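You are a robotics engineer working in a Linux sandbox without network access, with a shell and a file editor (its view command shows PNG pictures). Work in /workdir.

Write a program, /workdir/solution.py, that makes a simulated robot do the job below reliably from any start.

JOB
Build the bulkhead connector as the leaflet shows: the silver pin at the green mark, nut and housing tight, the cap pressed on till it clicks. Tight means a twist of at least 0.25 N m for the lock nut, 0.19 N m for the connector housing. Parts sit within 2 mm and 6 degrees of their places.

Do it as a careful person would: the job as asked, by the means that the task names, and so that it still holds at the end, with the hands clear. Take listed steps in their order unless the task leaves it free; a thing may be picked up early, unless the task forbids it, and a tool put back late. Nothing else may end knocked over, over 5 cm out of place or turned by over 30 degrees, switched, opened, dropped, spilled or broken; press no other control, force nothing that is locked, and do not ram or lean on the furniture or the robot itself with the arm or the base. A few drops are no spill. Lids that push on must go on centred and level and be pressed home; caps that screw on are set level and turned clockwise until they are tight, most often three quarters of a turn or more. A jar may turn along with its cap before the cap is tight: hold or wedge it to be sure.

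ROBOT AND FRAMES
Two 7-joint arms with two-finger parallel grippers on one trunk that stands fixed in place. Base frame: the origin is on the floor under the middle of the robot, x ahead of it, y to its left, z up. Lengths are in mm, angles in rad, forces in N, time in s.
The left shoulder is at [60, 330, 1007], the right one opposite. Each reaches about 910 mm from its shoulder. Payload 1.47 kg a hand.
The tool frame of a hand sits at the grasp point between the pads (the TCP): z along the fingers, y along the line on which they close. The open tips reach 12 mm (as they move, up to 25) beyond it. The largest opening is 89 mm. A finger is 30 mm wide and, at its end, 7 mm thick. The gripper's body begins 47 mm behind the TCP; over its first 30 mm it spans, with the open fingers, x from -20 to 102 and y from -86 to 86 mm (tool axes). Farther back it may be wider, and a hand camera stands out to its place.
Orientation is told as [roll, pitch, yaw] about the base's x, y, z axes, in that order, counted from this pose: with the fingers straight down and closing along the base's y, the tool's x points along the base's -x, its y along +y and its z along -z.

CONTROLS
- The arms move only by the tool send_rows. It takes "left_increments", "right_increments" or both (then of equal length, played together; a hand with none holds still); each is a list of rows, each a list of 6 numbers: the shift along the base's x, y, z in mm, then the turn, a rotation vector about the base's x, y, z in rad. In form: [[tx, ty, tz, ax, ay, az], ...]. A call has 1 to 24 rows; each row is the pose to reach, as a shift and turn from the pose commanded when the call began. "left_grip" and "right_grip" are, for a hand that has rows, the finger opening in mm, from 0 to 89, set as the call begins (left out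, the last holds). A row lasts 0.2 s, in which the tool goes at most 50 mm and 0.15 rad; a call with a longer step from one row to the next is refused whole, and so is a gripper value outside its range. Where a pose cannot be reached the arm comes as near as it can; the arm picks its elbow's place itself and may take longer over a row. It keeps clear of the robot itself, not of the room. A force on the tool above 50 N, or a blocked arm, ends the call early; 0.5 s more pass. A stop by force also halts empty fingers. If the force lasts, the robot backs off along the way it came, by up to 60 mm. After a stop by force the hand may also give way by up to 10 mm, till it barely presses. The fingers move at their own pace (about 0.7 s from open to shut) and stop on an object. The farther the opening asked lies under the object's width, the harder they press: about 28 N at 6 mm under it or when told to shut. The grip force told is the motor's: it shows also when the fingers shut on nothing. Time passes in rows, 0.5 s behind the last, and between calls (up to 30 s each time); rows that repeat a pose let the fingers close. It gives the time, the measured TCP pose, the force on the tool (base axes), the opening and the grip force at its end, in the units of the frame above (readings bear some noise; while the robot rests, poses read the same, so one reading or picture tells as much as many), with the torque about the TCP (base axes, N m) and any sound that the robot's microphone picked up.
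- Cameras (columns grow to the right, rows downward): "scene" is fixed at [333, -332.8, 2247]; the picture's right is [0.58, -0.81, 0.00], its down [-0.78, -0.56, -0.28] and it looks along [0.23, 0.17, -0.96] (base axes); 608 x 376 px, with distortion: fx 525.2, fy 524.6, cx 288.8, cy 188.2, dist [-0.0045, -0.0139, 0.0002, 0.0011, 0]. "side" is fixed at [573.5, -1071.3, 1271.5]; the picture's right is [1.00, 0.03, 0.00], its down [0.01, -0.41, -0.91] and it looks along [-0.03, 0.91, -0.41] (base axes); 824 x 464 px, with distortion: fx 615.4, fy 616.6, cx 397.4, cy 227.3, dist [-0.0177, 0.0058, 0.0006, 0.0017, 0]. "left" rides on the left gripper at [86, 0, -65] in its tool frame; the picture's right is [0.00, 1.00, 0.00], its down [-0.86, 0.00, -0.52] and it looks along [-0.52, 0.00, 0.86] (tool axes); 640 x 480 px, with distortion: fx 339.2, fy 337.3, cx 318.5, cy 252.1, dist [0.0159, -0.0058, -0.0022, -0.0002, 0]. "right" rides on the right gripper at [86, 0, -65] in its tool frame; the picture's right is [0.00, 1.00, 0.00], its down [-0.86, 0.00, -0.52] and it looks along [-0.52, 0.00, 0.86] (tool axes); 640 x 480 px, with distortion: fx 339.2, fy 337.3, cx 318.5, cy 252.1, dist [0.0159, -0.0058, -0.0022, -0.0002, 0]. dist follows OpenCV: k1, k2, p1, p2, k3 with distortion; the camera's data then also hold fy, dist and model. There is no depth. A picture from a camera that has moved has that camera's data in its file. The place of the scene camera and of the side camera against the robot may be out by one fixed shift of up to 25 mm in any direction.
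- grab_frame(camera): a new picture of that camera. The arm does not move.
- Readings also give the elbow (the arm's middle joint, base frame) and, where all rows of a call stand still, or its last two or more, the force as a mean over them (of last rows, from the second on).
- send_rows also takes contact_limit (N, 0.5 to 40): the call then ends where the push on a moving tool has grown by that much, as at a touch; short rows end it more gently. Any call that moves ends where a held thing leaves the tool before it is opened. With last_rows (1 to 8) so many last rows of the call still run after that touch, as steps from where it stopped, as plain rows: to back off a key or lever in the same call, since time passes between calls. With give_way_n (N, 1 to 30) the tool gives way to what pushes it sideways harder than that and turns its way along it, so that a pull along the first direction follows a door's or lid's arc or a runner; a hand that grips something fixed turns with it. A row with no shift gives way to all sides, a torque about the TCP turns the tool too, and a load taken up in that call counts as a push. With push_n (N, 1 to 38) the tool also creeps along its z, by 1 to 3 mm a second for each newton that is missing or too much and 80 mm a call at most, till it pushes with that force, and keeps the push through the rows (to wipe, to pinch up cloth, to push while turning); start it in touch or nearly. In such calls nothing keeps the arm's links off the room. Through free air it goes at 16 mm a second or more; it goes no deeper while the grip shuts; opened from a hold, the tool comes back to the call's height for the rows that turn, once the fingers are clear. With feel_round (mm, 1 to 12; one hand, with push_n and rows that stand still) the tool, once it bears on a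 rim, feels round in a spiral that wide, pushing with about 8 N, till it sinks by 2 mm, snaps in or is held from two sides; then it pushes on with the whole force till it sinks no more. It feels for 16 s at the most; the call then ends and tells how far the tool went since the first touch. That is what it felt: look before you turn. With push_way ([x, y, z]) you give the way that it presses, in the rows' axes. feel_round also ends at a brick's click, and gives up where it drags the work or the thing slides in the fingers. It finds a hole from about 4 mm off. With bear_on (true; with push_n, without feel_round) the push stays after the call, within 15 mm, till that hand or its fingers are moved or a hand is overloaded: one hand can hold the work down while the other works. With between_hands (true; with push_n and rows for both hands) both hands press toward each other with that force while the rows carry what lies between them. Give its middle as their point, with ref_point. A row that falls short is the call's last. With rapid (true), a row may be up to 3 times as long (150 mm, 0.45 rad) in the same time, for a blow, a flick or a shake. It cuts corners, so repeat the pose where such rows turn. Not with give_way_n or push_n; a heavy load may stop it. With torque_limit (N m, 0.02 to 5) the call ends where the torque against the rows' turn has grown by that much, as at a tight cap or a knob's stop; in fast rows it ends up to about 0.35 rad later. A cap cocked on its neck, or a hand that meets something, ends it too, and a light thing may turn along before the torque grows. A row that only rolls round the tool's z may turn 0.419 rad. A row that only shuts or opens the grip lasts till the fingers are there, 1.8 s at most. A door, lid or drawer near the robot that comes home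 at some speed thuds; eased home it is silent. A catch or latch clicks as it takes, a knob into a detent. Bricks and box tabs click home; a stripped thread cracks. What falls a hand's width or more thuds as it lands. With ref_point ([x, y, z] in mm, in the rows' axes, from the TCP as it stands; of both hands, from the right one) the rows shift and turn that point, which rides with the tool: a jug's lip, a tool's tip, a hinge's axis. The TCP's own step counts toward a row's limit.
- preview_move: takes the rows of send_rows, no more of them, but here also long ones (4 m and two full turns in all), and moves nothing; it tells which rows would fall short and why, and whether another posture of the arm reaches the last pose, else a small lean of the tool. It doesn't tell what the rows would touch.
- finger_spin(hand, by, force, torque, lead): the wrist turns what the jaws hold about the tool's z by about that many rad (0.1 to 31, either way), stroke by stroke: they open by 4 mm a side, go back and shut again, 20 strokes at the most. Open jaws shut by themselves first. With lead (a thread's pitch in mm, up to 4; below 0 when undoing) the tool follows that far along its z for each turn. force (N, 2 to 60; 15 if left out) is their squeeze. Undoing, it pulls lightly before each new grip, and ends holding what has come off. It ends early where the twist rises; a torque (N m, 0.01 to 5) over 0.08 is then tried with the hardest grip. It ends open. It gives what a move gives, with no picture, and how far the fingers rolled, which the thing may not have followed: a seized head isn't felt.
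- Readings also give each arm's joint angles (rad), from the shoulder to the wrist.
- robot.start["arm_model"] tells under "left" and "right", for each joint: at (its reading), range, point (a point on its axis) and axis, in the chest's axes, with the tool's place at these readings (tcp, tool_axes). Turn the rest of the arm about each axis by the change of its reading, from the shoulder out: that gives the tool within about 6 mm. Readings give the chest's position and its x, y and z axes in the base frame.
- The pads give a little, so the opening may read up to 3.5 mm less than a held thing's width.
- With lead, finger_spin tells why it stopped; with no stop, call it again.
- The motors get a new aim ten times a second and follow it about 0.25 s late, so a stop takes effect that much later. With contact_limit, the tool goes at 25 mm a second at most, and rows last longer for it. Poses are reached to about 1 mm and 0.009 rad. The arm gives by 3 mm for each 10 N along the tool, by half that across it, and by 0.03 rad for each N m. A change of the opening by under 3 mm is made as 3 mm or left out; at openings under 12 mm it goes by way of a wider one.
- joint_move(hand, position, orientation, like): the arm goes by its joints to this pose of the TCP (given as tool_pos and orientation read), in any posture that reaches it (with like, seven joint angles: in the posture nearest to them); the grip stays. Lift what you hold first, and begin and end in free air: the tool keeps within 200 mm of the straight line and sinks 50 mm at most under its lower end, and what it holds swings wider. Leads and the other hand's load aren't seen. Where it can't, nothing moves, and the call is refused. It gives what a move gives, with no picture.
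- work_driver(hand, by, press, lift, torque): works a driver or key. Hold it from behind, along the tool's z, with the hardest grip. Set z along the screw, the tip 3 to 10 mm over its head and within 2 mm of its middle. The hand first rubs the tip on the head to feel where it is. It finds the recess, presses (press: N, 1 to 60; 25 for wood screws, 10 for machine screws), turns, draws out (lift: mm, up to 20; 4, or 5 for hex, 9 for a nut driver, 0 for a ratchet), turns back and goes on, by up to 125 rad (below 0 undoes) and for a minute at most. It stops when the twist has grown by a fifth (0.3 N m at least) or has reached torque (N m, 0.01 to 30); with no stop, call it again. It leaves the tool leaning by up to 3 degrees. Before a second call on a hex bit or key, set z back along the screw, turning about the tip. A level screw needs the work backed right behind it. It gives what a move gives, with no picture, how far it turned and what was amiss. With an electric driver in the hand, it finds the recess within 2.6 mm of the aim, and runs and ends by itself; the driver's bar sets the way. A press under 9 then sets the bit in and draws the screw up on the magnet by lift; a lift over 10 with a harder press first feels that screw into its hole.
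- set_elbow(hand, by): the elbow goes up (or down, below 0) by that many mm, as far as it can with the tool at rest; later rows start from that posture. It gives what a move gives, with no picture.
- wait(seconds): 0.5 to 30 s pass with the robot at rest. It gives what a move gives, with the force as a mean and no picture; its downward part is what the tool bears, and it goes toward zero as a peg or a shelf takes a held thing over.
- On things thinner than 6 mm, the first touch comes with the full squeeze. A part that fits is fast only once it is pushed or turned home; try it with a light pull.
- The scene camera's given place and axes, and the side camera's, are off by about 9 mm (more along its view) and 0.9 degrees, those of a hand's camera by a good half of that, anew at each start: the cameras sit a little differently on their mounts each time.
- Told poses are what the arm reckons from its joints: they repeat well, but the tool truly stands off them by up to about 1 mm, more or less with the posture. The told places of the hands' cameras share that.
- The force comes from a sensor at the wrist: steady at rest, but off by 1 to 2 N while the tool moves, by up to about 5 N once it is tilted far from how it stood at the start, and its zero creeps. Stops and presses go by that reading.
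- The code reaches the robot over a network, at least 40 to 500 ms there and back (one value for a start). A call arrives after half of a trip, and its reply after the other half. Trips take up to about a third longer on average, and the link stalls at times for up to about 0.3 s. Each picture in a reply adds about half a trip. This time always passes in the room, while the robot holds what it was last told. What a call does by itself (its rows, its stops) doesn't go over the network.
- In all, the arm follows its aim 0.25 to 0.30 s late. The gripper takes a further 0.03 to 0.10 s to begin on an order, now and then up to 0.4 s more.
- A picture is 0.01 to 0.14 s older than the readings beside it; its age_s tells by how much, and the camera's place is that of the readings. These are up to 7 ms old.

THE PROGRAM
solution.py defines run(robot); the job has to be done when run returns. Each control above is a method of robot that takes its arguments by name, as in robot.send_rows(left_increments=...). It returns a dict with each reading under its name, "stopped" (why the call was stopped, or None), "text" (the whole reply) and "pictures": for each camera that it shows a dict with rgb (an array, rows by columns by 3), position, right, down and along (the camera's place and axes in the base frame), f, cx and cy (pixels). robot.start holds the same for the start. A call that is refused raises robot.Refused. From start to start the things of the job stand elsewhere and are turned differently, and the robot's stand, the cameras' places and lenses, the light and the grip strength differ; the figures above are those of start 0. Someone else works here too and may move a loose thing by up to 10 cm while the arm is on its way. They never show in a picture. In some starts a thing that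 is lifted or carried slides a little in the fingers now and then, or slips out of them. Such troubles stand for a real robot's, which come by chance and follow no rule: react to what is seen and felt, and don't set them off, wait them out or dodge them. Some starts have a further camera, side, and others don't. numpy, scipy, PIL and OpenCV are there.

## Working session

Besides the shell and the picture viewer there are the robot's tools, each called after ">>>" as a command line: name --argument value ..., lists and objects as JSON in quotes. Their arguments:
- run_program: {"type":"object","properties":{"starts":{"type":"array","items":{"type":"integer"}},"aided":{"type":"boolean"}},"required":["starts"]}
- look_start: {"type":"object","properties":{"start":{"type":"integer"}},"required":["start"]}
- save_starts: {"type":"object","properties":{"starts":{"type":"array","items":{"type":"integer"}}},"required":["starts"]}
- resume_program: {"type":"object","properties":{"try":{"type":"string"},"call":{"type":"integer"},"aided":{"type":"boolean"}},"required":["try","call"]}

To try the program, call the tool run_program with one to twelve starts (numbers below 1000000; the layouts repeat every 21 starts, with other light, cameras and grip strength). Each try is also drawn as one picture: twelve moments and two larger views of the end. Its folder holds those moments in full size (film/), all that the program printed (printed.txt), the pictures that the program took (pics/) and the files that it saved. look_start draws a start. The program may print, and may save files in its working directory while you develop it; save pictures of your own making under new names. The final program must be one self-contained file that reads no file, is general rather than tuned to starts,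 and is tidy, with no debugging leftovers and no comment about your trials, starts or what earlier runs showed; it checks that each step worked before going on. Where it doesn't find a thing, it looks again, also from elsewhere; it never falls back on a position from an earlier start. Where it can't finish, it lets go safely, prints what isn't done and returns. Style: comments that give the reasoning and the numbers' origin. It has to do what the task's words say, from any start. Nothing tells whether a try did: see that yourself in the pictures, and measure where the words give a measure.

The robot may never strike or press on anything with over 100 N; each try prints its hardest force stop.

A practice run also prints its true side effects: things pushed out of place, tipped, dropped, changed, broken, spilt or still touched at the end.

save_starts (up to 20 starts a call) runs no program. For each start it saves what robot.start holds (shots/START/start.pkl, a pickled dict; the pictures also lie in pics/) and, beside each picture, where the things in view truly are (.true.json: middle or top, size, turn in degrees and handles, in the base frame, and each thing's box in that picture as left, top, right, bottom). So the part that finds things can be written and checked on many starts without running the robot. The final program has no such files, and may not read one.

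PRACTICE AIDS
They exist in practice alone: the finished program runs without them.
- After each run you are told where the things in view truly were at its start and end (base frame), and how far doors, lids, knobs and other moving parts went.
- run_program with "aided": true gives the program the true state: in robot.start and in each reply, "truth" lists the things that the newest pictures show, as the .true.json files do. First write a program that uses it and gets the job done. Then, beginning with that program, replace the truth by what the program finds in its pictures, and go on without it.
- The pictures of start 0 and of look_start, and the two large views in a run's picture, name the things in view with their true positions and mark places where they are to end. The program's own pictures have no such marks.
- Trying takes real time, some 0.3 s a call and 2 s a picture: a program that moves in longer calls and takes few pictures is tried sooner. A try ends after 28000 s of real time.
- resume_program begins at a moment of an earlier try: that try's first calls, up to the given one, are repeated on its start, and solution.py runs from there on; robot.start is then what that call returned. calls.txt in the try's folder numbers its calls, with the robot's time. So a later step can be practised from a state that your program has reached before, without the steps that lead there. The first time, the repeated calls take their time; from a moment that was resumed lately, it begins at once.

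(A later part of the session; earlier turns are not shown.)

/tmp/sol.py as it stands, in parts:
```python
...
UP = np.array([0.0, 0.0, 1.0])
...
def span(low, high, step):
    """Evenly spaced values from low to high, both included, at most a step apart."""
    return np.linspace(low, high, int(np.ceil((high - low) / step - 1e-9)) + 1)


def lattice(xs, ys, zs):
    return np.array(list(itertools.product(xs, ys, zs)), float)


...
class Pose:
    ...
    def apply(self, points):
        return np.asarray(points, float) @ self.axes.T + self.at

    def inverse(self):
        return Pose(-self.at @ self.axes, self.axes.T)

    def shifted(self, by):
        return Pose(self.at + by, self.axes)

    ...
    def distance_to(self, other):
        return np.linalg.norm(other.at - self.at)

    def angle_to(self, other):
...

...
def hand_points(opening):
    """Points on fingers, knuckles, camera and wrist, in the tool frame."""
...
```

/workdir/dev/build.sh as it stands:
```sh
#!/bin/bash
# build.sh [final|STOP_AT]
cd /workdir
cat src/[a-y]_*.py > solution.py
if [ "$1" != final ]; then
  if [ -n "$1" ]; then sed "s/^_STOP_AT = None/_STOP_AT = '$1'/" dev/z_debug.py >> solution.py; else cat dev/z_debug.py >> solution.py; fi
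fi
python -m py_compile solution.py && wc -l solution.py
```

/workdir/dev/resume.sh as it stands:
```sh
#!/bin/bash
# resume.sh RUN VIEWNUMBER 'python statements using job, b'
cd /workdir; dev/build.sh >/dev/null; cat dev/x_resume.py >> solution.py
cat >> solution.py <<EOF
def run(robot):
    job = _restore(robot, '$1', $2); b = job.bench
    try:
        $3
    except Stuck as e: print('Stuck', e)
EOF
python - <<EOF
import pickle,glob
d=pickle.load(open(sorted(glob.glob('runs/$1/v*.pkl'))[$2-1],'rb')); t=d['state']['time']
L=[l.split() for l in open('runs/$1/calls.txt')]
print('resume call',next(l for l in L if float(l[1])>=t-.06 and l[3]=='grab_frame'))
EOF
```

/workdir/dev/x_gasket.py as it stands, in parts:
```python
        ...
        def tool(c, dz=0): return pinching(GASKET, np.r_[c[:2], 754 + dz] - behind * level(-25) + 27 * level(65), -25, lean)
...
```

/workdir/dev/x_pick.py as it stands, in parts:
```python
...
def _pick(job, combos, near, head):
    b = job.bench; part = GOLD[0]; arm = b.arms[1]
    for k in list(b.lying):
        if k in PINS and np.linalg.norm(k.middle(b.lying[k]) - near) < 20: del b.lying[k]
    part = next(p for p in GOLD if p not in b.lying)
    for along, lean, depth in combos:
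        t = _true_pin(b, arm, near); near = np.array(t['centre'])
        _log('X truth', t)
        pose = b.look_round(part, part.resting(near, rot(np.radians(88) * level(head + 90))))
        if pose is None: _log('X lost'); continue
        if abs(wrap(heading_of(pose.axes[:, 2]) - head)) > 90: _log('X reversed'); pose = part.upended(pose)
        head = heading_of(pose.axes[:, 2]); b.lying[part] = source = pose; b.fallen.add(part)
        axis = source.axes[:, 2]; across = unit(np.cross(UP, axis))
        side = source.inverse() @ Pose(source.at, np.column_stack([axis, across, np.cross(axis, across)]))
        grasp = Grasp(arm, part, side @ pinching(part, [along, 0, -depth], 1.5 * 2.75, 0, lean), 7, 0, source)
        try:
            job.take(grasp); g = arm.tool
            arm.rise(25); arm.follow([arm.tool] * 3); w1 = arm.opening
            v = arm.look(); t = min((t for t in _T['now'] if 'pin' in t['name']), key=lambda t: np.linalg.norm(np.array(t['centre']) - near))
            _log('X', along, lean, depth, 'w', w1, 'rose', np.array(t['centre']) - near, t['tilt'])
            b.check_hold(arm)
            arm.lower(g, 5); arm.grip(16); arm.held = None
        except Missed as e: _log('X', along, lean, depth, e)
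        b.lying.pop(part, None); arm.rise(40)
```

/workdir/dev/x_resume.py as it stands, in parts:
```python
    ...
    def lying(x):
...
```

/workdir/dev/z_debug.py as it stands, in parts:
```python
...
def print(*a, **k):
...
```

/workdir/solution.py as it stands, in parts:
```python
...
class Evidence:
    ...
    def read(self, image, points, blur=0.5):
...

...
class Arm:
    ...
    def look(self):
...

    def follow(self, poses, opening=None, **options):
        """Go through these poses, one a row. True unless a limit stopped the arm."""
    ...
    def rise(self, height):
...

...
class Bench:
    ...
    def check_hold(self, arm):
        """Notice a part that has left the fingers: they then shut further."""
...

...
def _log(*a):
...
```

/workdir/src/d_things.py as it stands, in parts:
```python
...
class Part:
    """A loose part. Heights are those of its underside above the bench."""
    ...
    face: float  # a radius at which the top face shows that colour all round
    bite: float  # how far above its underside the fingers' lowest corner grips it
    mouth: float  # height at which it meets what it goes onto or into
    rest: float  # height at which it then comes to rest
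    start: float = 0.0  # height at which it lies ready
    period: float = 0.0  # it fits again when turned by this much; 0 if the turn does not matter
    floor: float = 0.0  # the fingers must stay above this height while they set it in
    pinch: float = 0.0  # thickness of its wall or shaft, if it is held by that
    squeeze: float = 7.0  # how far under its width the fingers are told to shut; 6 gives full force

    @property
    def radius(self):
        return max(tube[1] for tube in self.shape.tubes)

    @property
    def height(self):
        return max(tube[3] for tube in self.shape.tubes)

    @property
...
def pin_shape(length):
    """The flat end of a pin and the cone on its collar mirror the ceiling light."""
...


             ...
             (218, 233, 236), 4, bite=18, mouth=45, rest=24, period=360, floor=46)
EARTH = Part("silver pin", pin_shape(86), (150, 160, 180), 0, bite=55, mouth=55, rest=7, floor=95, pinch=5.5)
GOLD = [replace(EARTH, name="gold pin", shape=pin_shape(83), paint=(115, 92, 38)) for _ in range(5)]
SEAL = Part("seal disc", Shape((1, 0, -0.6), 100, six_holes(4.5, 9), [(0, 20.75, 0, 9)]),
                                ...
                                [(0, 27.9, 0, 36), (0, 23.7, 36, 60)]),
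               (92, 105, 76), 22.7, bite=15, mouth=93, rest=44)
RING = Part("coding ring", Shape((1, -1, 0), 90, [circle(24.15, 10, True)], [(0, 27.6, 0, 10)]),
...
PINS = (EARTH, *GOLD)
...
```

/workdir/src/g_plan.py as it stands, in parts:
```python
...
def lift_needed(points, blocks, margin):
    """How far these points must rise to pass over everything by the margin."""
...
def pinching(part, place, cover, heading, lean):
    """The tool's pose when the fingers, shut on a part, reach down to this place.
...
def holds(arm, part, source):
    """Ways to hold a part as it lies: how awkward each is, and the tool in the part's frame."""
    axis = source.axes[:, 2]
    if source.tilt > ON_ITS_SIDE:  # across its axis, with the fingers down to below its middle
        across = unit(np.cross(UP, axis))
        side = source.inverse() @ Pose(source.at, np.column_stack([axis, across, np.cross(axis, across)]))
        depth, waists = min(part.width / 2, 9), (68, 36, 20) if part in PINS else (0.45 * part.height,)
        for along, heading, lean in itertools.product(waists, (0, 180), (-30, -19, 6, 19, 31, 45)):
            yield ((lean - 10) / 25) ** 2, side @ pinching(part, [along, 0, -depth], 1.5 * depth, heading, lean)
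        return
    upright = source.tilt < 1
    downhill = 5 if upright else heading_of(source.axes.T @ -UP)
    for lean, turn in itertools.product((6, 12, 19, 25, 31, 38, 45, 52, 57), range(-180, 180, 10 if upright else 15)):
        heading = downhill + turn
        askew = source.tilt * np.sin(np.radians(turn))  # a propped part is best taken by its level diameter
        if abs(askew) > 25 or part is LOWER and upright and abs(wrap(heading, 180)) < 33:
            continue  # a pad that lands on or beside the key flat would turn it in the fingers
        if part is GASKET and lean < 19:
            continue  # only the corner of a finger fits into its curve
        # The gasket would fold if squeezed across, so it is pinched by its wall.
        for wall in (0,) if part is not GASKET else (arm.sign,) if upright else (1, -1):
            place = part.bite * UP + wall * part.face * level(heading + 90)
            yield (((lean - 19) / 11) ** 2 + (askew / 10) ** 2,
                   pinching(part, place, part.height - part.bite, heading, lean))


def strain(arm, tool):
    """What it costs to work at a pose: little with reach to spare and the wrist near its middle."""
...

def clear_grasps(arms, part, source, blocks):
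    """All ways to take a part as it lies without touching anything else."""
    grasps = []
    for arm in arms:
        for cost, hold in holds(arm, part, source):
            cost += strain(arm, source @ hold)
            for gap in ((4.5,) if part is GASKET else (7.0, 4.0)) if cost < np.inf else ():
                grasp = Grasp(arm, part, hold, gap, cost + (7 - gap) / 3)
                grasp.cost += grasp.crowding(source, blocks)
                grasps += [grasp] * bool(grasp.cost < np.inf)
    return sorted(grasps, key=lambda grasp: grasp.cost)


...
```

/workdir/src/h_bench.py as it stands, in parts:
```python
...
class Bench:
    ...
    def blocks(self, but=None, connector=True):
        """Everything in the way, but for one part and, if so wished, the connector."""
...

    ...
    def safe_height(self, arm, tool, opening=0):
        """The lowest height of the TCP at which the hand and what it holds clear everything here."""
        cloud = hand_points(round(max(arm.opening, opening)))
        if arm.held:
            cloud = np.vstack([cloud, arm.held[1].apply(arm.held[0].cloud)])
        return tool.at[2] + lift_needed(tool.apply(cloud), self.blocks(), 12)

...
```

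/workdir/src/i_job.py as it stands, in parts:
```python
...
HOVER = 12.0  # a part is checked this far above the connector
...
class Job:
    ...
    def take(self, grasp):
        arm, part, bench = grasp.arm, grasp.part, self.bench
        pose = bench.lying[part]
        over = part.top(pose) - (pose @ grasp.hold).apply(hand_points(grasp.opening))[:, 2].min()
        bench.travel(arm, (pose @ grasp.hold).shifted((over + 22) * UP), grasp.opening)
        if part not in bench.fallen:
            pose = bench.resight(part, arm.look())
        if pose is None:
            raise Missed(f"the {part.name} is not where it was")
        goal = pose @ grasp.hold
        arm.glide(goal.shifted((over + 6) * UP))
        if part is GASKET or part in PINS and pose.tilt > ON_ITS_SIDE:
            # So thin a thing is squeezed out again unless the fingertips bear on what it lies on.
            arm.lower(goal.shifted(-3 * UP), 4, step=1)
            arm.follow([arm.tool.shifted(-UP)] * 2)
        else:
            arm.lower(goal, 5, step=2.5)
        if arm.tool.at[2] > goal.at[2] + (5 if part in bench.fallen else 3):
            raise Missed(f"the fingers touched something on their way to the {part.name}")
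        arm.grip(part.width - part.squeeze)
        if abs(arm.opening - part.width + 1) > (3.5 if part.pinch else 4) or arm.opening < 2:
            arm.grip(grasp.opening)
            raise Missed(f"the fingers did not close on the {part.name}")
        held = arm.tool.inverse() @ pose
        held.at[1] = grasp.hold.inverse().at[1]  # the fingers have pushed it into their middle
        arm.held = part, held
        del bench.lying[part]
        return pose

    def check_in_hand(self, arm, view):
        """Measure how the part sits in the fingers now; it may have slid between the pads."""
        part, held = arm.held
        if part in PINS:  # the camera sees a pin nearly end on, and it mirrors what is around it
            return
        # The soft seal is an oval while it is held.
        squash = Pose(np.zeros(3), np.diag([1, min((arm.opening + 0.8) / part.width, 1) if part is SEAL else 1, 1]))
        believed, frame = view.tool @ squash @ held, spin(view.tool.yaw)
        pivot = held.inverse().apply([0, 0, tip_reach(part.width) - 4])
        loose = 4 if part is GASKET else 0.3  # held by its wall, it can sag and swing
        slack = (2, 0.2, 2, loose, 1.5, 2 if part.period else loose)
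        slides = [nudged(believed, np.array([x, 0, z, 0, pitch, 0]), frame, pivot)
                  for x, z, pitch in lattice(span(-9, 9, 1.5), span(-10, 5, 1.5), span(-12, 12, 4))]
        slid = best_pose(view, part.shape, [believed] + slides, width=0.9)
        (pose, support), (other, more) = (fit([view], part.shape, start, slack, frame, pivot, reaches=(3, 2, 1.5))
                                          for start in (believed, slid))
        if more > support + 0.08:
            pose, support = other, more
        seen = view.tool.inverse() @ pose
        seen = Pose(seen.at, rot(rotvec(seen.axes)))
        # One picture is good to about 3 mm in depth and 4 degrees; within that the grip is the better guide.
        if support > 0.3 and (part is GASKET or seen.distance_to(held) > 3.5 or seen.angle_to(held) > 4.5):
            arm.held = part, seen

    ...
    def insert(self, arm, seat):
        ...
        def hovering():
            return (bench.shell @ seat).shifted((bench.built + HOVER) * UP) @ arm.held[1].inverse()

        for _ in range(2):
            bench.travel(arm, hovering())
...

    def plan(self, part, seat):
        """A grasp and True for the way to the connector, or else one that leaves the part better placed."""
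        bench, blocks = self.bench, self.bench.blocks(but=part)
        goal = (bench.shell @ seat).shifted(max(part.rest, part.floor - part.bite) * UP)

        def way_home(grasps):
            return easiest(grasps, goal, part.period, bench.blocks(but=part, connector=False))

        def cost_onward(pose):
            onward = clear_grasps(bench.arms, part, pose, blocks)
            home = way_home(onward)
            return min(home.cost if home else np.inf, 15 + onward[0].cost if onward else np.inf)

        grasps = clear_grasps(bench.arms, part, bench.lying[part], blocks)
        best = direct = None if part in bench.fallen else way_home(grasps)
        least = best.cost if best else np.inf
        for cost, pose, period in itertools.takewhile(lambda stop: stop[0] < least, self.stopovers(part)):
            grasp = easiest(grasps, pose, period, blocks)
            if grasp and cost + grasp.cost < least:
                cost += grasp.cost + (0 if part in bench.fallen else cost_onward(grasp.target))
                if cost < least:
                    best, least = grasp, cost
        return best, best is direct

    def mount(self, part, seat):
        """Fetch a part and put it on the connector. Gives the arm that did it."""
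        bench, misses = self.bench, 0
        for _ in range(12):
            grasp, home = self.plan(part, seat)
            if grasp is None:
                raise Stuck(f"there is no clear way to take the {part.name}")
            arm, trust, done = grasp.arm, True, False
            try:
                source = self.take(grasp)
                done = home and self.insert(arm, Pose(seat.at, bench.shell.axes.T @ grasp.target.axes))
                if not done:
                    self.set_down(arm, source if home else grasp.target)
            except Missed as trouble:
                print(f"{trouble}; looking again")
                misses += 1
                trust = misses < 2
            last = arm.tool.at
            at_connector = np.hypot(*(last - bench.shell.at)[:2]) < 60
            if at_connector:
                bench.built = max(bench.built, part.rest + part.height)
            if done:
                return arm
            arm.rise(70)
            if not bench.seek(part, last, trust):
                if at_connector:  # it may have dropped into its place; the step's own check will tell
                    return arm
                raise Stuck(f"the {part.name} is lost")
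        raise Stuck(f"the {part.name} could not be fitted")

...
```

```bash
cd /workdir; grep -vE "look v|find_fallen" runs/043_start105/log.txt | cut -c1-220
```

```text
X truth {'name': 'contact pin', 'centre': [586.0, -295.0, 744.0], 'size': [9.0, 9.0, 83.0], 'yaw': -39.0, 'tilt': 88, 'foot_top_z': [738.0, 751.0]}
 take gold pin right h60 lean 21 -> h60 lean 21 gap 7 [ 565.7 -329.3  743. ] yaw -28.5 tilt 88.3 to [ 565.7 -329.3  743. ] cost 0.0 spare 226 226
    r lower t833 n16 [ 600.5 -269.5  768.1] e [ 0.2 -0.1  0.6] h60 F [-1.3  0.7  1.8] Mz -0.04 w 19.6 0.4 
    r take t834 n2 [ 600.5 -269.5  768.1] e [0. 0. 1.] h60 F [-1.9  1.1  3.9] Mz -0.03 w 20.0 0.9 
    r grip t836 n1 [ 600.6 -269.4  767.8] e [ 0.1  0.1 -0.3] h60 F [-1.   0.7  3.5] Mz -0.01 w 6.0 21.5 
    r glide t837 n6 [ 600.1 -269.5  791.2] e [-0.5 -0.1 -1.6] h60 F [-0.3  0.5 -0.6] Mz -0.01 w 0.0 17.9 ['stopped in row 6 (right hand): the held thing left the tool; the commanded pose is now the measured one']
    r _pick t838 n3 [ 600.2 -269.4  791. ] e [ 0.1  0.1 -0.2] h60 F [-0.3  0.6 -0.6] Mz -0.01 w 0.0 18.5 
X 68 19 2.75 w 0.0 rose [-5.  6.  0.] 88
X 68 19 2.75 the gold pin slipped out of the fingers
X truth {'name': 'contact pin', 'centre': [581.0, -289.0, 744.0], 'size': [9.0, 9.0, 83.0], 'yaw': 154.0, 'tilt': 88, 'foot_top_z': [738.0, 751.0]}
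 take gold pin right h64 lean 20 -> h64 lean 20 gap 7 [ 562.4 -324.9  743.9] yaw -24.5 tilt 88.6 to [ 562.4 -324.9  743.9] cost 0.0 spare 228 228
    r lower t879 n15 [ 593.4 -262.7  768.6] e [0.1 0.1 0.7] h63 F [-0.5  0.5 -0.7] Mz -0.01 w 19.6 0.1 
    r take t880 n2 [ 593.5 -262.7  768.5] e [0.1 0.  0.9] h63 F [-0.7  0.6  1.5] Mz -0.02 w 19.6 0.0 
    r grip t881 n1 [ 593.7 -263.   768.1] e [ 0.2 -0.3 -0.4] h63 F [ 0.4 -0.5  0.9] Mz -0.01 w 6.0 21.4 
    r _pick t884 n3 [ 593.8 -263.   792.2] e [-0.1  0.1 -0.1] h63 F [-0.9  0.5 -0.9] Mz -0.04 w 6.0 20.8 
X 68 19 2.75 w 6.0 rose [ 0.  0. 25.] 89
    r lower t888 n17 [ 594.2 -262.8  773.9] e [0.5 0.2 5.8] h63 F [-0.9  0.5  0.9] Mz -0.02 w 0.0 18.1 ['stopped in row 14 (right hand): the held thing left the tool; the commanded pose is now the measured one']
    r grip t889 n1 [ 593.9 -262.7  773.6] e [-0.3  0.1 -0.3] h63 F [-0.6  0.6 -0.5] Mz -0.02 w 16.0 0.0 
X truth {'name': 'contact pin', 'centre': [578.0, -289.0, 744.0], 'size': [9.0, 9.0, 83.0], 'yaw': 155.0, 'tilt': 88, 'foot_top_z': [738.0, 750.0]}
 take gold pin right h65 lean 8 -> h65 lean 8 gap 7 [ 561.3 -324.7  743. ] yaw -13.8 tilt 88.4 to [ 561.3 -324.7  743. ] cost 0.0 spare 208 208
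    r lower t930 n16 [ 589.4 -264.4  766.5] e [ 0.1 -0.3  1.4] h65 F [-0.5  0.2  0.3] Mz 0.0 w 19.6 0.0 ['stopped in row 16 (right hand): F']
    r take t931 n2 [ 589.5 -264.4  766.4] e [0.1 0.  0.9] h65 F [-0.5  0.5  2.5] Mz -0.01 w 19.6 0.1 
    r grip t932 n1 [ 589.7 -264.6  766. ] e [ 0.2 -0.2 -0.4] h65 F [-0.4  0.2  1.6] Mz -0.01 w 5.6 20.9 
    r _pick t935 n3 [ 589.1 -263.8  790.6] e [-0.1  0.  -0.2] h65 F [-0.9  0.6 -0.8] Mz -0.02 w 5.6 21.2 
X 68 6 2.75 w 5.6 rose [ 0.  1. 25.] 88
    r lower t940 n17 [ 590.4 -264.6  766.1] e [0.7 0.  0.1] h65 F [-0.4  0.5  0. ] Mz -0.01 w 5.6 21.4 
    r grip t941 n1 [ 590.3 -264.4  766.5] e [-0.1  0.2  0.4] h65 F [-1.2  1.1  0.7] Mz -0.02 w 16.0 0.1 
X truth {'name': 'contact pin', 'centre': [579.0, -289.0, 744.0], 'size': [9.0, 9.0, 83.0], 'yaw': 155.0, 'tilt': 88, 'foot_top_z': [738.0, 750.0]}
 take gold pin right h65 lean 32 -> h65 lean 32 gap 7 [ 562.2 -324.9  743.6] yaw -22.2 tilt 88.9 to [ 562.2 -324.9  743.6] cost 0.0 spare -1 -1
    r lower t982 n16 [ 589.9 -265.2  768.7] e [0.2 0.5 0.9] h65 F [-1.4  0.7  1.8] Mz -0.07 w 20.0 0.6 
    r take t984 n2 [ 590.  -265.2  768.7] e [0.1 0.  1. ] h65 F [-2.   0.9  4.5] Mz -0.05 w 20.0 0.1 
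    r grip t985 n1 [ 590.  -265.6  768.4] e [ 0.  -0.4 -0.3] h65 F [-2.   0.5  3.6] Mz -0.07 w 5.6 20.9 
    r _pick t988 n3 [ 590.1 -265.5  791.8] e [ 0.   0.  -0.2] h65 F [-0.5  0.4 -1.1] Mz -0.03 w 5.6 20.8 
X 68 31 2.75 w 5.6 rose [ 1.  0. 24.] 89
    r lower t992 n16 [ 590.1 -265.6  768.6] e [0.1 0.  0.2] h65 F [-0.7  0.3  0.2] Mz -0.02 w 5.6 21.1 
    r grip t993 n1 [ 590.2 -265.5  769. ] e [0.1 0.1 0.4] h65 F [-0.5  0.2  0.3] Mz -0.06 w 16.0 0.0 
X truth {'name': 'contact pin', 'centre': [580.0, -289.0, 744.0], 'size': [9.0, 9.0, 83.0], 'yaw': 155.0, 'tilt': 88, 'foot_top_z': [738.0, 750.0]}
 take gold pin right h65 lean -17 -> h65 lean -17 gap 7 [ 562.3 -325.9  743.2] yaw 127.0 tilt 88.4 to [ 562.3 -325.9  743.2] cost 0.0 spare 147 147
    r lower t1037 n16 [ 590.4 -266.7  768.1] e [0.4 0.1 0.7] h65 F [-1.   0.6  1.2] Mz 0.04 w 20.0 0.1 
    r take t1038 n2 [ 590.4 -266.7  768.1] e [0. 0. 1.] h65 F [-1.3  0.5  2.4] Mz 0.04 w 20.0 0.0 
    r grip t1039 n1 [ 590.6 -265.7  767.7] e [ 0.2  1.  -0.4] h65 F [0.5 0.8 2. ] Mz 0.01 w 5.6 21.2 
    r glide t1041 n6 [ 589.7 -266.1  791.6] e [-0.9 -0.4 -1.1] h65 F [-1.   0.4 -0.3] Mz 0.04 w 0.0 17.4 ['stopped in row 6 (right hand): the held thing left the tool; the commanded pose is now the measured one']
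    r _pick t1042 n3 [ 589.6 -266.1  791.4] e [-0.1  0.  -0.2] h65 F [-1.1  0.4 -0.5] Mz 0.04 w 0.0 17.8 
X 68 -19 2.75 w 0.0 rose [-1. -2.  0.] 88
X 68 -19 2.75 the gold pin slipped out of the fingers
X truth {'name': 'contact pin', 'centre': [579.0, -291.0, 744.0], 'size': [9.0, 9.0, 83.0], 'yaw': 155.0, 'tilt': 88, 'foot_top_z': [739.0, 750.0]}
 take gold pin right h65 lean 21 -> h65 lean 21 gap 7 [ 561.7 -327.6  743.5] yaw -14.9 tilt 88.4 to [ 561.7 -327.6  743.5] cost 0.0 spare 247 247
    r lower t1085 n17 [ 571.2 -308.4  768.3] e [ 0.5 -0.1  1.8] h65 F [-1.4  0.9  2.4] Mz -0.04 w 20.0 0.3 
    r take t1086 n2 [ 571.2 -308.4  768.3] e [0. 0. 1.] h65 F [-2.5  1.   4.5] Mz -0.03 w 20.0 0.9 
    r grip t1087 n1 [ 571.5 -308.4  767.9] e [ 0.3  0.  -0.4] h65 F [-1.8  0.8  3.9] Mz -0.05 w 6.0 21.6 
    r glide t1089 n6 [ 570.6 -308.8  790.9] e [-0.9 -0.4 -2. ] h65 F [-0.9  0.6 -1. ] Mz -0.04 w 6.0 20.9 
    r _pick t1090 n3 [ 570.6 -308.8  790.7] e [ 0.   0.  -0.2] h65 F [-0.8  0.7 -0.9] Mz -0.04 w 6.0 21.5 
X 20 19 2.75 w 6.0 rose [ 0. -1. 23.] 88
    r lower t1094 n16 [ 571.8 -308.1  768.4] e [0.3 0.3 0.5] h65 F [-0.7  0.8 -0.7] Mz -0.04 w 6.0 21.7 
    r grip t1096 n1 [ 571.9 -308.1  768.6] e [0.1 0.  0.2] h65 F [-0.1  0.6 -0.1] Mz -0.02 w 16.0 0.1 
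X truth {'name': 'contact pin', 'centre': [580.0, -291.0, 744.0], 'size': [9.0, 9.0, 83.0], 'yaw': 156.0, 'tilt': 88, 'foot_top_z': [738.0, 750.0]}
 take gold pin right h66 lean 21 -> h66 lean 21 gap 7 [ 563.4 -327.9  742.9] yaw 151.7 tilt 87.9 to [ 563.4 -327.9  742.9] cost 0.0 spare 230 230
    r lower t1136 n15 [ 589.7 -270.3  768.7] e [ 1.  -0.   1.1] h66 F [-1.   0.5  0.7] Mz -0.04 w 19.6 0.1 
    r take t1137 n2 [ 589.9 -270.3  768.6] e [0.2 0.  0.9] h66 F [-1.6  0.7  3.3] Mz -0.04 w 19.6 0.0 
    r grip t1138 n1 [ 589.2 -270.9  768. ] e [-0.7 -0.6 -0.6] h66 F [ 0.4 -0.2  1.7] Mz -0.03 w 6.0 21.1 
    r _pick t1142 n3 [ 588.6 -270.2  791.8] e [ 0.   0.1 -0.1] h66 F [-0.5  0.5 -0.8] Mz -0.03 w 6.0 21.4 
X 62 19 2.75 w 6.0 rose [ 0.  0. 24.] 88
    r lower t1146 n16 [ 589.4 -271.3  768.1] e [ 0.2 -0.4  0.1] h66 F [-1.5  0.9  0.3] Mz -0.06 w 6.0 21.3 
    r grip t1147 n1 [ 589.4 -271.2  768.4] e [0.  0.1 0.3] h66 F [-1.1  1.2  0.6] Mz -0.04 w 16.0 0.1 
X truth {'name': 'contact pin', 'centre': [581.0, -292.0, 744.0], 'size': [9.0, 9.0, 83.0], 'yaw': 156.0, 'tilt': 88, 'foot_top_z': [738.0, 750.0]}
 take gold pin right h67 lean 21 -> h67 lean 21 gap 7 [ 564.5 -328.8  742.8] yaw 148.0 tilt 88.3 to [ 564.5 -328.8  742.8] cost 0.0 spare 226 226
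    r lower t1188 n16 [ 592.6 -265.4  768.4] e [ 0.6 -0.1  1.1] h67 F [-1.2  0.8  1.2] Mz -0.03 w 19.6 0.1 
    r take t1189 n2 [ 592.6 -265.4  768.4] e [0. 0. 1.] h67 F [-2.3  1.2  3.5] Mz -0.05 w 19.6 0.1 
    r grip t1190 n1 [ 593.  -265.7  768. ] e [ 0.4 -0.3 -0.4] h67 F [-1.4  0.6  3. ] Mz -0.05 w 5.6 21.2 
    r _pick t1193 n3 [ 592.2 -265.4  791.5] e [ 0.   0.  -0.1] h67 F [-0.8  0.9 -0.9] Mz -0.05 w 5.6 21.3 
X 68 19 2.75 w 5.6 rose [ 0. -1. 24.] 88
    r lower t1198 n16 [ 593.4 -265.7  768.2] e [0.4 0.  0.2] h67 F [-0.6  0.8 -0.9] Mz -0.03 w 5.6 21.0 
    r grip t1198 n1 [ 593.4 -265.6  768.5] e [0.  0.1 0.3] h66 F [-1.   0.8  0.4] Mz -0.02 w 15.6 0.0 
```

```bash
cd /workdir; python - <<'EOF'
p='dev/x_pick.py'; s=open(p).read()
a=s.index("            arm.rise(25)"); b=s.index("            b.check_hold(arm)")
s=s[:a]+'''            arm.rise(25); out = []
            for _ in range(4):
                v = arm.look(); t = min((t for t in _T['now'] if 'pin' in t['name']), key=lambda t: np.linalg.norm(np.array(t['centre']) - near))
                out.append((round(t['centre'][2] - near[2] - arm.tool.at[2] + g.at[2], 1), t['tilt'], t['foot_top_z'], arm.opening))
                if arm.opening < 2: break
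                arm.follow([arm.tool] * 15)
            _log('X', along, lean, depth, out)
'''+s[b:]
open(p,'w').write(s)
EOF
dev/resume.sh 042_start105 66 '_pick(job, [(68,19,2.75),(68,6,2.75),(20,19,2.75)]*5, np.array([586,-294,744.]), 59)'; cat dev/x_pick.py >> solution.py
```

```text
resume call ['342', '796.4', 's', 'grab_frame']
```

>>> resume_program --try "042_start105" --call 342 --aided true

```text
start 105: the program ran to its end; ended at 1755 s after 426 calls; force stops 0; side effects: none; picture: runs/044_start105/film.png
truly, at the start (base frame, mm): flange gasket middle [665.0, 170.0, 756.0], turned -90.0 degrees; lower insert middle [575.0, -86.0, 755.0], turned -26.0 degrees; earth pin middle [685.0, -185.0, 787.0], turned -90.0 degrees; contact pin middle [685.0, -221.0, 785.0], turned -90.0 degrees; contact pin middle [645.0, -149.0, 785.0], turned -90.0 degrees; contact pin middle [645.0, -185.0, 785.0], turned -90.0 degrees; contact pin middle [645.0, -221.0, 785.0], turned -90.0 degrees; contact pin middle [685.0, -149.0, 785.0], turned -90.0 degrees; seal disc middle [792.0, 49.0, 744.0], turned -162.0 degrees; upper insert middle [577.0, 45.0, 747.0], turned 46.0 degrees; coding ring middle [763.0, -415.0, 745.0], turned -46.0 degrees; lock nut middle [762.0, 369.0, 745.0], turned 20.0 degrees; connector housing middle [805.0, -127.0, 770.0], turned -54.0 degrees; dust cap middle [731.0, -304.0, 747.0], turned 42.0 degrees; connector shell middle [665.0, 0.0, 763.0], turned -90.0 degrees
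truly, at the end (base frame, mm): flange gasket middle [665.0, 0.0, 766.0], turned -90.0 degrees; lower insert middle [666.0, 1.0, 779.0], turned -90.0 degrees; earth pin middle [665.0, -11.0, 790.0], turned -90.0 degrees; contact pin middle [588.0, -302.0, 744.0], turned -39.0 degrees; contact pin middle [655.0, 8.0, 788.0], turned -73.0 degrees; contact pin middle [665.0, 13.0, 788.0], turned -90.0 degrees; contact pin middle [645.0, -221.0, 785.0], turned -90.0 degrees; contact pin middle [655.0, -5.0, 788.0], turned -71.0 degrees; seal disc middle [792.0, 49.0, 744.0], turned -162.0 degrees; upper insert middle [577.0, 45.0, 747.0], turned 46.0 degrees; coding ring middle [763.0, -415.0, 745.0], turned -46.0 degrees; lock nut middle [665.0, 1.0, 772.0], turned -25.0 degrees; connector housing middle [805.0, -127.0, 770.0], turned -54.0 degrees; dust cap middle [731.0, -304.0, 747.0], turned 42.0 degrees; connector shell middle [665.0, 1.0, 763.0], turned -90.0 degrees
```

```bash
cd /workdir; grep -E "^X [0-9lr]|left the tool" runs/044_start105/log.txt | sed 's/np.float64//g' | cut -c1-220
```

```text
X 68 19 2.75 [((0.0), 88, [762.0, 775.0], 6.0), ((0.1), 88, [762.0, 774.0], 6.0), ((0.1), 88, [762.0, 774.0], 6.0), ((0.1), 88, [762.0, 774.0], 6.0)]
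X 68 6 2.75 [((-0.1), 88, [761.0, 776.0], 6.0), ((0.0), 88, [761.0, 776.0], 6.0), ((0.0), 88, [761.0, 776.0], 6.0), ((0.0), 88, [761.0, 776.0], 6.0)]
X 20 19 2.75 [((0.5), 89, [763.0, 774.0], 6.0), ((0.6), 89, [763.0, 774.0], 6.0), ((0.6), 89, [763.0, 774.0], 6.0), ((0.6), 89, [763.0, 774.0], 6.0)]
X 68 19 2.75 [((-0.1), 88, [763.0, 774.0], 6.0), ((0.0), 88, [763.0, 774.0], 5.6), ((0.0), 88, [763.0, 774.0], 5.6), ((0.0), 88, [763.0, 774.0], 5.6)]
X 68 6 2.75 [((-0.2), 88, [763.0, 774.0], 5.6), ((-0.2), 88, [763.0, 774.0], 5.6), ((-0.2), 88, [763.0, 774.0], 5.6), ((-0.2), 88, [763.0, 774.0], 5.6)]
    r glide t1165 n6 [ 582.5 -313.6  792.3] e [ 0.6  0.7 -0.8] h56 F [-0.8  0.6 -1. ] Mz -0.04 w 0.0 17.6 ['stopped in row 6 (right hand): the held thing left the tool; the commanded pose is now the measured one']
X 20 19 2.75 [((-24.2), 88, [738.0, 750.0], 0.0)]
X 20 19 2.75 the gold pin slipped out of the fingers
X 68 19 2.75 [((0.1), 88, [763.0, 774.0], 6.0), ((0.3), 88, [763.0, 774.0], 6.0), ((0.3), 88, [763.0, 774.0], 5.6), ((0.3), 88, [763.0, 774.0], 5.6)]
X 68 6 2.75 [((0.4), 89, [762.0, 773.0], 6.0), ((0.5), 89, [762.0, 773.0], 6.0), ((0.5), 89, [762.0, 773.0], 5.6), ((0.5), 89, [762.0, 773.0], 5.6)]
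X 20 19 2.75 [((0.1), 88, [763.0, 775.0], 6.0), ((0.2), 88, [763.0, 774.0], 6.0), ((0.2), 88, [763.0, 774.0], 6.0), ((0.2), 88, [763.0, 774.0], 6.0)]
X 68 19 2.75 [((-0.4), 89, [763.0, 773.0], 5.6), ((-0.3), 89, [763.0, 773.0], 5.6), ((-0.3), 89, [763.0, 773.0], 5.6), ((-0.3), 89, [763.0, 773.0], 5.6)]
X 68 6 2.75 [((-0.3), 88, [762.0, 773.0], 5.6), ((-0.2), 88, [762.0, 773.0], 5.6), ((-0.2), 88, [762.0, 773.0], 5.6), ((-0.2), 88, [762.0, 773.0], 5.6)]
X 20 19 2.75 [((0.5), 88, [763.0, 774.0], 6.0), ((0.7), 88, [763.0, 774.0], 5.6), ((0.7), 88, [763.0, 774.0], 5.6), ((-0.3), 88, [763.0, 774.0], 5.6)]
X 68 19 2.75 [((-0.2), 88, [762.0, 773.0], 5.6), ((-0.2), 88, [763.0, 774.0], 5.6), ((-0.2), 88, [763.0, 774.0], 5.6), ((-0.2), 88, [763.0, 774.0], 5.6)]
X 68 6 2.75 [((-0.3), 89, [762.0, 773.0], 5.6), ((0.0), 89, [762.0, 773.0], 5.6), ((0.0), 89, [762.0, 773.0], 5.6), ((0.0), 89, [762.0, 773.0], 5.6)]
X 20 19 2.75 [((0.5), 88, [763.0, 774.0], 6.0), ((-0.3), 88, [763.0, 774.0], 6.0), ((-0.3), 88, [763.0, 774.0], 5.6), ((-0.3), 88, [763.0, 774.0], 5.6)]
```

```bash
cd /workdir; python - <<'EOF'
import glob,re,numpy as np
for f in sorted(glob.glob('runs/0[2-4]*/log.txt')):
    if any(x in f for x in ('029_','043_','044_')): continue
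    L=open(f).read().split('\n'); g=None
    for i,l in enumerate(L):
        if l.startswith(' take'): name=l.split()[1:3]
        m=re.search(r'[lr] grip t(\d+) n1 \[(.*?)\]',l)
        if m: g=(int(m.group(1)),np.array(m.group(2).split(),float))
        m=re.search(r'[lr] (\w+) t(\d+) n(\d+) \[(.*?)\] e \[(.*?)\].*row (\d+).*left the tool',l)
        if m and g:
            p=np.array(m.group(4).split(),float); e=np.array(m.group(5).split(),float)
            nxt=next((x for x in L[i:] if 'SEEK' in x),'')
            print(f[5:-8],name,m.group(1),'dt',int(m.group(2))-g[0],'moved',(p-g[1]).round(),'togo',e.round(),re.sub(r'.*trust','',nxt)[:60], nxt.split('truetilt')[-1][:4])
EOF
```

```text
022_start3 ['gasket', 'left'] glide dt 17 moved [-17. -20.  -1.] togo [  0.   1. -20.]  
022_start3 ['gasket', 'left'] glide dt 33 moved [-17. -20.  -1.] togo [  0.   1. -21.]  
023_start3 ['gasket', 'left'] glide dt 33 moved [-16. -20.  -2.] togo [ -1.   1. -20.]  
023_start3 ['seal', 'disc'] glide dt 2 moved [  0.  -1. 103.] togo [ 0. -1. -1.]  
023_start3 ['cap', 'right'] glide dt 2 moved [ 0. -0. 90.] togo [  0.  -0. -20.]  
024_start0 ['gasket', 'left'] glide dt 17 moved [-16. -20.  -2.] togo [ -0.   0. -20.]  
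024_start1 ['gasket', 'left'] glide dt 24 moved [-17. -19.  -2.] togo [ -1.  -0. -20.]  
024_start4 ['gasket', 'left'] glide dt 23 moved [-17. -19.   2.] togo [ -2.  -0. -15.]  
024_start4 ['gasket', 'left'] glide dt 38 moved [-16. -20.  -3.] togo [ -2.  -0. -20.]  
024_start5 ['gasket', 'left'] glide dt 17 moved [-12. -23.  -1.] togo [ -0.   2. -19.]  
024_start5 ['gasket', 'left'] glide dt 32 moved [-13. -24.  -1.] togo [ -1.  -0. -19.]  
024_start7 ['gasket', 'left'] glide dt 18 moved [-15. -22.  -3.] togo [ -2.   0. -20.]  
024_start7 ['gasket', 'left'] glide dt 33 moved [-14. -21.  -2.] togo [ -0.   0. -20.]  
024_start7 ['lower', 'insert'] glide dt 6 moved [  79. -316.   56.] togo [-5. 19. -1.]  
024_start8 ['gasket', 'left'] glide dt 16 moved [-15. -22.   4.] togo [ -2.   1. -14.]  
024_start9 ['gasket', 'right'] glide dt 18 moved [-14.  24.  -4.] togo [ -2.   0. -22.]  
025_start10 ['gasket', 'right'] glide dt 17 moved [-14.  24.  -3.] togo [ -1.   0. -22.]  
025_start10 ['seal', 'disc'] glide dt 22 moved [-0. -2. 30.] togo [ -1.  -0. -28.]  
025_start11 ['gasket', 'left'] glide dt 18 moved [-17. -22.  -1.] togo [ -1.   0. -20.]  
025_start11 ['lock', 'nut'] glide dt 3 moved [ 0.  0. 57.] togo [ 0.  0. -0.]  
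025_start12 ['gasket', 'left'] glide dt 17 moved [-19. -20.  -2.] togo [ -1.   1. -21.]  
025_start12 ['gasket', 'left'] glide dt 33 moved [-18. -20.  -4.] togo [ -0.  -0. -24.]  
025_start14 ['gasket', 'left'] glide dt 18 moved [-17. -21.  -1.] togo [ -1.   0. -20.]  
025_start6 ['gasket', 'left'] glide dt 17 moved [-17. -21.  -5.] togo [ -1.   1. -22.]  
025_start6 ['gasket', 'left'] glide dt 79 moved [-17. -20.  -6.] togo [ -1.   1. -23.]  
026_start15 ['gasket', 'left'] glide dt 5 moved [  -4. -168.   42.] togo [-1.  2. -1.]  
026_start19 ['gasket', 'left'] glide dt 2 moved [ 0.  1. 42.] togo [ 0.  1. -1.]  
026_start20 ['gasket', 'left'] glide dt 2 moved [-0.  0. 43.] togo [-0.  0. -0.]  
026_start6 ['gasket', 'left'] glide dt 2 moved [-0.  0. 36.] togo [-0.  0. -7.]  
026_start6 ['lower', 'insert'] glide dt 2 moved [-1.  0. 57.] togo [-1.  0.  0.]  
027_start20 ['gasket', 'left'] glide dt 5 moved [   6. -171.   43.] togo [1. 2. 0.]  
028_start19 ['gasket', 'left'] glide dt 11 moved [2. 1. 5.] togo [-0.  1. -0.]  
028_start19 ['gasket', 'left'] glide dt 3 moved [-3. -1.  7.] togo [-2. -1. -0.]  
028_start19 ['gasket', 'left'] glide dt 1 moved [-0.  1.  5.] togo [-0.  0. -1.]  
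028_start20 ['gasket', 'left'] glide dt 4 moved [-5.  0.  6.] togo [-5.  0. -1.]  
030_start11 ['gasket', 'left'] glide dt 3 moved [ 3.  0. 20.] togo [ 0.  0. -0.]  False True fallen True [596.4 330.3 738.9] yaw 1.6 tilt 1.6  0 c
030_start6 ['gold', 'pin'] glide dt 2 moved [-1. -0. 72.] togo [ -1.  -0. -27.]  True True fallen False [ 696.2 -134.9  744. ] yaw 0.0 tilt   0 c
030_start6 ['gold', 'pin'] glide dt 4 moved [ 29. 194. 100.] togo [ -3. -26.   1.]  True True fallen True [734.1 -78.7 748.3] yaw -58.3 tilt 94  94 
030_start6 ['gold', 'pin'] glide dt 5 moved [ 29. 205.  99.] togo [ -2. -16.  -0.]  False True fallen True [722.2 -60.7 740.6] yaw -166.6 tilt   62 
033_start11 ['lower', 'insert'] glide dt 2 moved [-0.  0. 58.] togo [-0.  0.  1.]  True True fallen True [797.3 154.7 756.3] yaw 31.8 tilt 89.  180
033_start11 ['lower', 'insert'] glide dt 5 moved [-200.    7.   32.] togo [16. -1.  7.]  False True fallen True [625.   84.6 756.9] yaw 156.7 tilt 9  0 c
037_start36 ['lock', 'nut'] glide dt 5 moved [  -5. -190.   56.] togo [ 3. 98. -1.]  False True fallen False [668.2 235.8 740. ] yaw 0.0 tilt 0.  19 
037_start40 ['gold', 'pin'] glide dt 2 moved [-0.  1. 83.] togo [ -0.   1. -15.]  True True fallen False [ 646.  -121.9  744. ] yaw 0.0 tilt   0 c
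037_start53 ['gasket', 'left'] glide dt 2 moved [ 0. -0. 45.] togo [ 0. -0.  0.]  True True fallen False [672.7 181.  754. ] yaw -0.0 tilt 0.  15 
038_start36 ['lock', 'nut'] glide dt 5 moved [  31. -342.   58.] togo [-3. 27.  1.]  True True fallen False [656.1 147.2 740. ] yaw -0.0 tilt 0.  22 
042_start101 ['lock', 'nut'] glide dt 2 moved [ 0. -0. 57.] togo [ 0. -0.  0.]  True True fallen False [571.9 140.9 740. ] yaw -0.0 tilt 0.  0 c
042_start105 ['lock', 'nut'] glide dt 2 moved [-0. -0. 51.] togo [-0. -0. -6.]  True True fallen False [765.4 378.5 740. ] yaw -0.0 tilt 0.  0 c
042_start105 ['gold', 'pin'] glide dt 5 moved [ -6. 204.  99.] togo [ 0. -8.  0.]  True True fallen True [ 670.4 -140.7  778.4] yaw -173.9 til  117
042_start105 ['gold', 'pin'] glide dt 2 moved [ 0.  0. 11.] togo [35. 79. -7.]  False True fallen True [ 559.5 -324.4  742.8] yaw 6.2 tilt   88 
042_start105 ['gold', 'pin'] glide dt 4 moved [ -5. -13.  13.] togo [23. 72. -6.]  False True fallen True [ 540.9 -317.3  742.4] yaw -105.1 ti  88 
042_start110 ['seal', 'disc'] glide dt 1 moved [-0.  0. 11.] togo [ -0.   0. -93.]  
042_start111 ['lock', 'nut'] glide dt 2 moved [ 0. -0. 58.] togo [ 0. -0.  1.]  True True fallen False [784.1 325.  740. ] yaw 0.0 tilt 0.0  0 c
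```

```bash
cd /workdir; python - <<'EOF'
def sub(p,a,b):
    s=open(p).read(); assert s.count(a)==1,(p,a,s.count(a)); open(p,'w').write(s.replace(a,b))
sub('src/d_things.py','''    squeeze: float = 7.0  # how far under its width the fingers are told to shut; 6 gives full force
''','''    squeeze: float = 7.0  # how far under its width the fingers are told to shut; 6 gives full force
    slide: float = 0.0  # how far it can slide down between the pads and still be held
''')
sub('src/d_things.py','''EARTH = Part("silver pin", pin_shape(86), (150, 160, 180), 0, bite=55, mouth=55, rest=7, floor=95, pinch=5.5)''',
'''EARTH = Part("silver pin", pin_shape(86),
             (150, 160, 180), 0, bite=55, mouth=55, rest=7, floor=95, pinch=5.5, slide=22)''')
sub('src/d_things.py','''bite=15, mouth=93, rest=44)''','''bite=15, mouth=93, rest=44, slide=22)''')
sub('src/h_bench.py','''        cloud = hand_points(round(max(arm.opening, opening)))
        if arm.held:
            cloud = np.vstack([cloud, arm.held[1].apply(arm.held[0].cloud)])
        return tool.at[2] + lift_needed(tool.apply(cloud), self.blocks(), 12)''','''        cloud = tool.apply(hand_points(round(max(arm.opening, opening))))
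        if arm.held:
            part, held = arm.held
            cloud = np.vstack([cloud, (tool @ held).apply(part.cloud) - part.slide * UP])
        return tool.at[2] + lift_needed(cloud, self.blocks(), 12)''')
sub('src/i_job.py','''.shifted((bench.built + HOVER) * UP) @ arm.held[1].inverse()

        for _ in range(2):''','''.shifted((bench.built + HOVER + part.slide) * UP) @ arm.held[1].inverse()

        for _ in range(1 if part in PINS else 2):  # each miss swings a pin further round in the fingers''')
sub('src/i_job.py','''lattice(span(-9, 9, 1.5), span(-10, 5, 1.5), span(-12, 12, 4))]''','''lattice(span(-9, 9, 1.5), span(-max(part.slide, 10), 5, 1.5), span(-12, 12, 4))]''')
sub('src/i_job.py','''        if abs(arm.opening - part.width + 1) > (3.5 if part.pinch else 4) or arm.opening < 2:
''','''        # The pads give by up to 3.5 mm, and they may have caught a pin by its collar.
        if not max(part.width - 5, 2) <= arm.opening <= (2 * part.radius if part in PINS else part.width) + 3:
''')
sub('src/g_plan.py','''        depth, waists = min(part.width / 2, 9), (68, 36, 20) if part in PINS else (0.45 * part.height,)
        for along, heading, lean in itertools.product(waists, (0, 180), (-30, -19, 6, 19, 31, 45)):
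            yield ((lean - 10) / 25) ** 2, side @ pinching(part, [along, 0, -depth], 1.5 * depth, heading, lean)
''','''        # A pin is taken beside its collar, best by the head, which the collar lifts off the mat.
        depth, waists = min(part.width / 2, 9), (68, 29, 16) if part in PINS else (0.45 * part.height,)
        for (rank, along), heading, lean in itertools.product(enumerate(waists), (0, 180), (-30, -19, 6, 19, 31, 45)):
            yield rank + ((lean - 10) / 25) ** 2, side @ pinching(part, [along, 0, -depth], 1.5 * depth, heading, lean)
''')
sub('src/g_plan.py','''def clear_grasps(arms, part, source, blocks):
    """All ways to take a part as it lies without touching anything else."""''','''def clear_grasps(arms, part, source, blocks, failed=()):
    """All ways to take a part as it lies without touching anything else; failed tool poses are shunned."""''')
sub('src/g_plan.py','''            cost += strain(arm, source @ hold)
''','''            tool = source @ hold
            cost += strain(arm, tool) + 3 * sum(tool.distance_to(bad) < 8 and tool.angle_to(bad) < 15 for bad in failed)
''')
sub('src/i_job.py','''    def plan(self, part, seat):''','''    def plan(self, part, seat, failed):''')
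sub('src/i_job.py','''grasps = clear_grasps(bench.arms, part, bench.lying[part], blocks)''','''grasps = clear_grasps(bench.arms, part, bench.lying[part], blocks, failed)''')
sub('src/i_job.py','''        bench, misses = self.bench, 0
        for _ in range(12):
            grasp, home = self.plan(part, seat)
''','''        bench, failed = self.bench, []
        for _ in range(15):
            grasp, home = self.plan(part, seat, failed)
''')
sub('src/i_job.py','''            arm, trust, done = grasp.arm, True, False
''','''            arm, tool, trust, done = grasp.arm, bench.lying[part] @ grasp.hold, True, False
''')
sub('src/i_job.py','''                misses += 1
                trust = misses < 2
''','''                trust = not failed
                failed.append(tool)
''')
EOF
cat dev/world.py; cat dev/off.py | head -30
```

```text
"""offline Job in a layout's state just before a part is due"""
import sys; sys.path.insert(0,'/workdir/dev')
from off import *
from truth import truth
NAMES={GASKET:'flange gasket',NUT:'lock nut',LOWER:'lower insert',SEAL:'seal disc',UPPER:'upper insert',HOUSING:'connector housing',RING:'coding ring',CAP:'dust cap'}
ORDER=[GASKET,NUT,LOWER,*PINS,SEAL,UPPER,HOUSING,RING,CAP]
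BUILT={GASKET:45,NUT:45,LOWER:45,EARTH:55,SEAL:93,UPPER:93,HOUSING:93,RING:98,CAP:98,**{g:93 for g in GOLD}}
class Rob: start=pickle.load(open('/workdir/shots/0/start.pkl','rb'))
Rob.start.setdefault('text','')
@functools.lru_cache(None)
def T(s): return truth(s)
def world(s,part):
    D=T(s); job=Job(Rob); b=job.bench; e=np.array(D['earth pin']['centre'][:2])
    sh=np.r_[e+[-20,185],BENCH]; b.fixture=b.shell=Pose(sh); b.rack=Pose(sh+[0,-185,0]); b.stand=Pose(sh+[0,170,0]); b.built=BUILT[part]
    pins=[D['earth pin']]+sorted(D['contact pin'],key=lambda t:np.linalg.norm(sh-t['centre']))
    for p in ORDER[ORDER.index(part):]:
        if p in PINS: b.lying[p]=Pose(np.r_[pins[PINS.index(p)]['centre'][:2],BENCH+4])
        else: t=D[NAMES[p]]; b.lying[p]=Pose(np.r_[t['centre'][:2],BENCH+p.start],spin(t['yaw'] if p.period else 0))
    seat=job.hole((0,5,4,3,1,2)[PINS.index(part)]) if part in PINS else job.core if part.period else Pose(np.zeros(3))
    return job,seat
def desc(g,src):
    t,u=src@g.hold,g.target@g.hold; ln=lambda t:np.degrees(np.arcsin(t.axes[2,0]))
    return '%s h%.0f lean %.0f -> h%.0f lean %.0f gap %.0f to %s spare %.0f %.0f'%(g.arm.side,t.yaw,ln(t),u.yaw,ln(u),g.gap,g.target.at.round(),g.arm.spare(t),g.arm.spare(u))
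if __name__=='__main__':
    for s in range(21):
        for p in ORDER:
            job,seat=world(s,p); t0=time.time()
            g,home=job.plan(p,seat); r='NONE' if not g else None if home and g.cost<6 else (home,'%.1f'%g.cost,desc(g,job.bench.lying[p]))
            if r: print(s,p.name,job.bench.lying[p].at,r,'%.1fs'%(time.time()-t0))
import sys,glob,pickle,os,time
sys.path.insert(0,'/workdir/dev')
def _load():
    src=''.join(open(f).read() for f in sorted(glob.glob('/workdir/src/[a-y]_*.py')))
    open('/tmp/sol.py','w').write(src); exec(compile(src,'/tmp/sol.py','exec'),globals())
_load()
np.set_printoptions(precision=2,suppress=True,linewidth=180)
def tool_of(st,h): return Pose(np.array(st[h+'_tool_pos']),Rotation.from_euler('xyz',st[h+'_orientation']).as_matrix()@np.diag([-1.,1,-1]))
def view(f,mount=None):
    r=pickle.load(open(f,'rb')); h=list(r['pictures'])[0]; st=r['state']
    m=mount[h] if isinstance(mount,dict) else mount
    import types; v=View(r['pictures'][h],types.SimpleNamespace(side=h,tool=tool_of(st,h),opening=st[h+'_grip_width'],mount=m or (Pose(*r['mount']) if 'mount' in r else CAMERA),held=None)); v.r=r; v.side=h; v.truth={t['name']:t for t in r.get('truth',[])}; v.file=f
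    return v
def show(ims,cols=3,scale=1,out='/workdir/pics/m.png'):
    ims=[np.clip(i,0,255).astype(np.uint8) for i in ims]; ims=[np.dstack([i]*3) if i.ndim==2 else i for i in ims]
    if scale!=1: ims=[cv2.resize(i,None,fx=scale,fy=scale,interpolation=cv2.INTER_AREA if scale<1 else cv2.INTER_CUBIC) for i in ims]
    H=max(i.shape[0] for i in ims); W=max(i.shape[1] for i in ims); rows=(len(ims)+cols-1)//cols
    o=np.zeros((rows*H,cols*W,3),np.uint8)
    for k,i in enumerate(ims): o[(k//cols)*H:(k//cols)*H+i.shape[0],(k%cols)*W:(k%cols)*W+i.shape[1]]=i
    cv2.imwrite(out,o[...,::-1])
RUNS={2:'runs/019_start2',**{s:f'runs/020_start{s}' for s in (1,3,4,5,11,19,20)}}
def mounts(s):
    c=pickle.load(open('/workdir/dev/cal0.pkl','rb')); return {h:nudged(CAMERA,c[s,h][:6]) for h in ('left','right')}
def overlay(v,items,half=None,scale=4,centre=None):
    """items: (shape,pose). crop round the first"""
    sh,p=items[0]; e=sh.edges(p.inverse().apply(v.camera.at)); px=v.project(p.apply(e[:,:3]))
    c=(px.min(0)+px.max(0))/2 if centre is None else centre
    half=half or int((px.max(0)-px.min(0)).max()/2+12)
    sc=scale if scale<20 else scale/(2*half)
    M=np.array([[sc,0,sc*(half-c[0])],[0,sc,sc*(half-c[1])]])
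```

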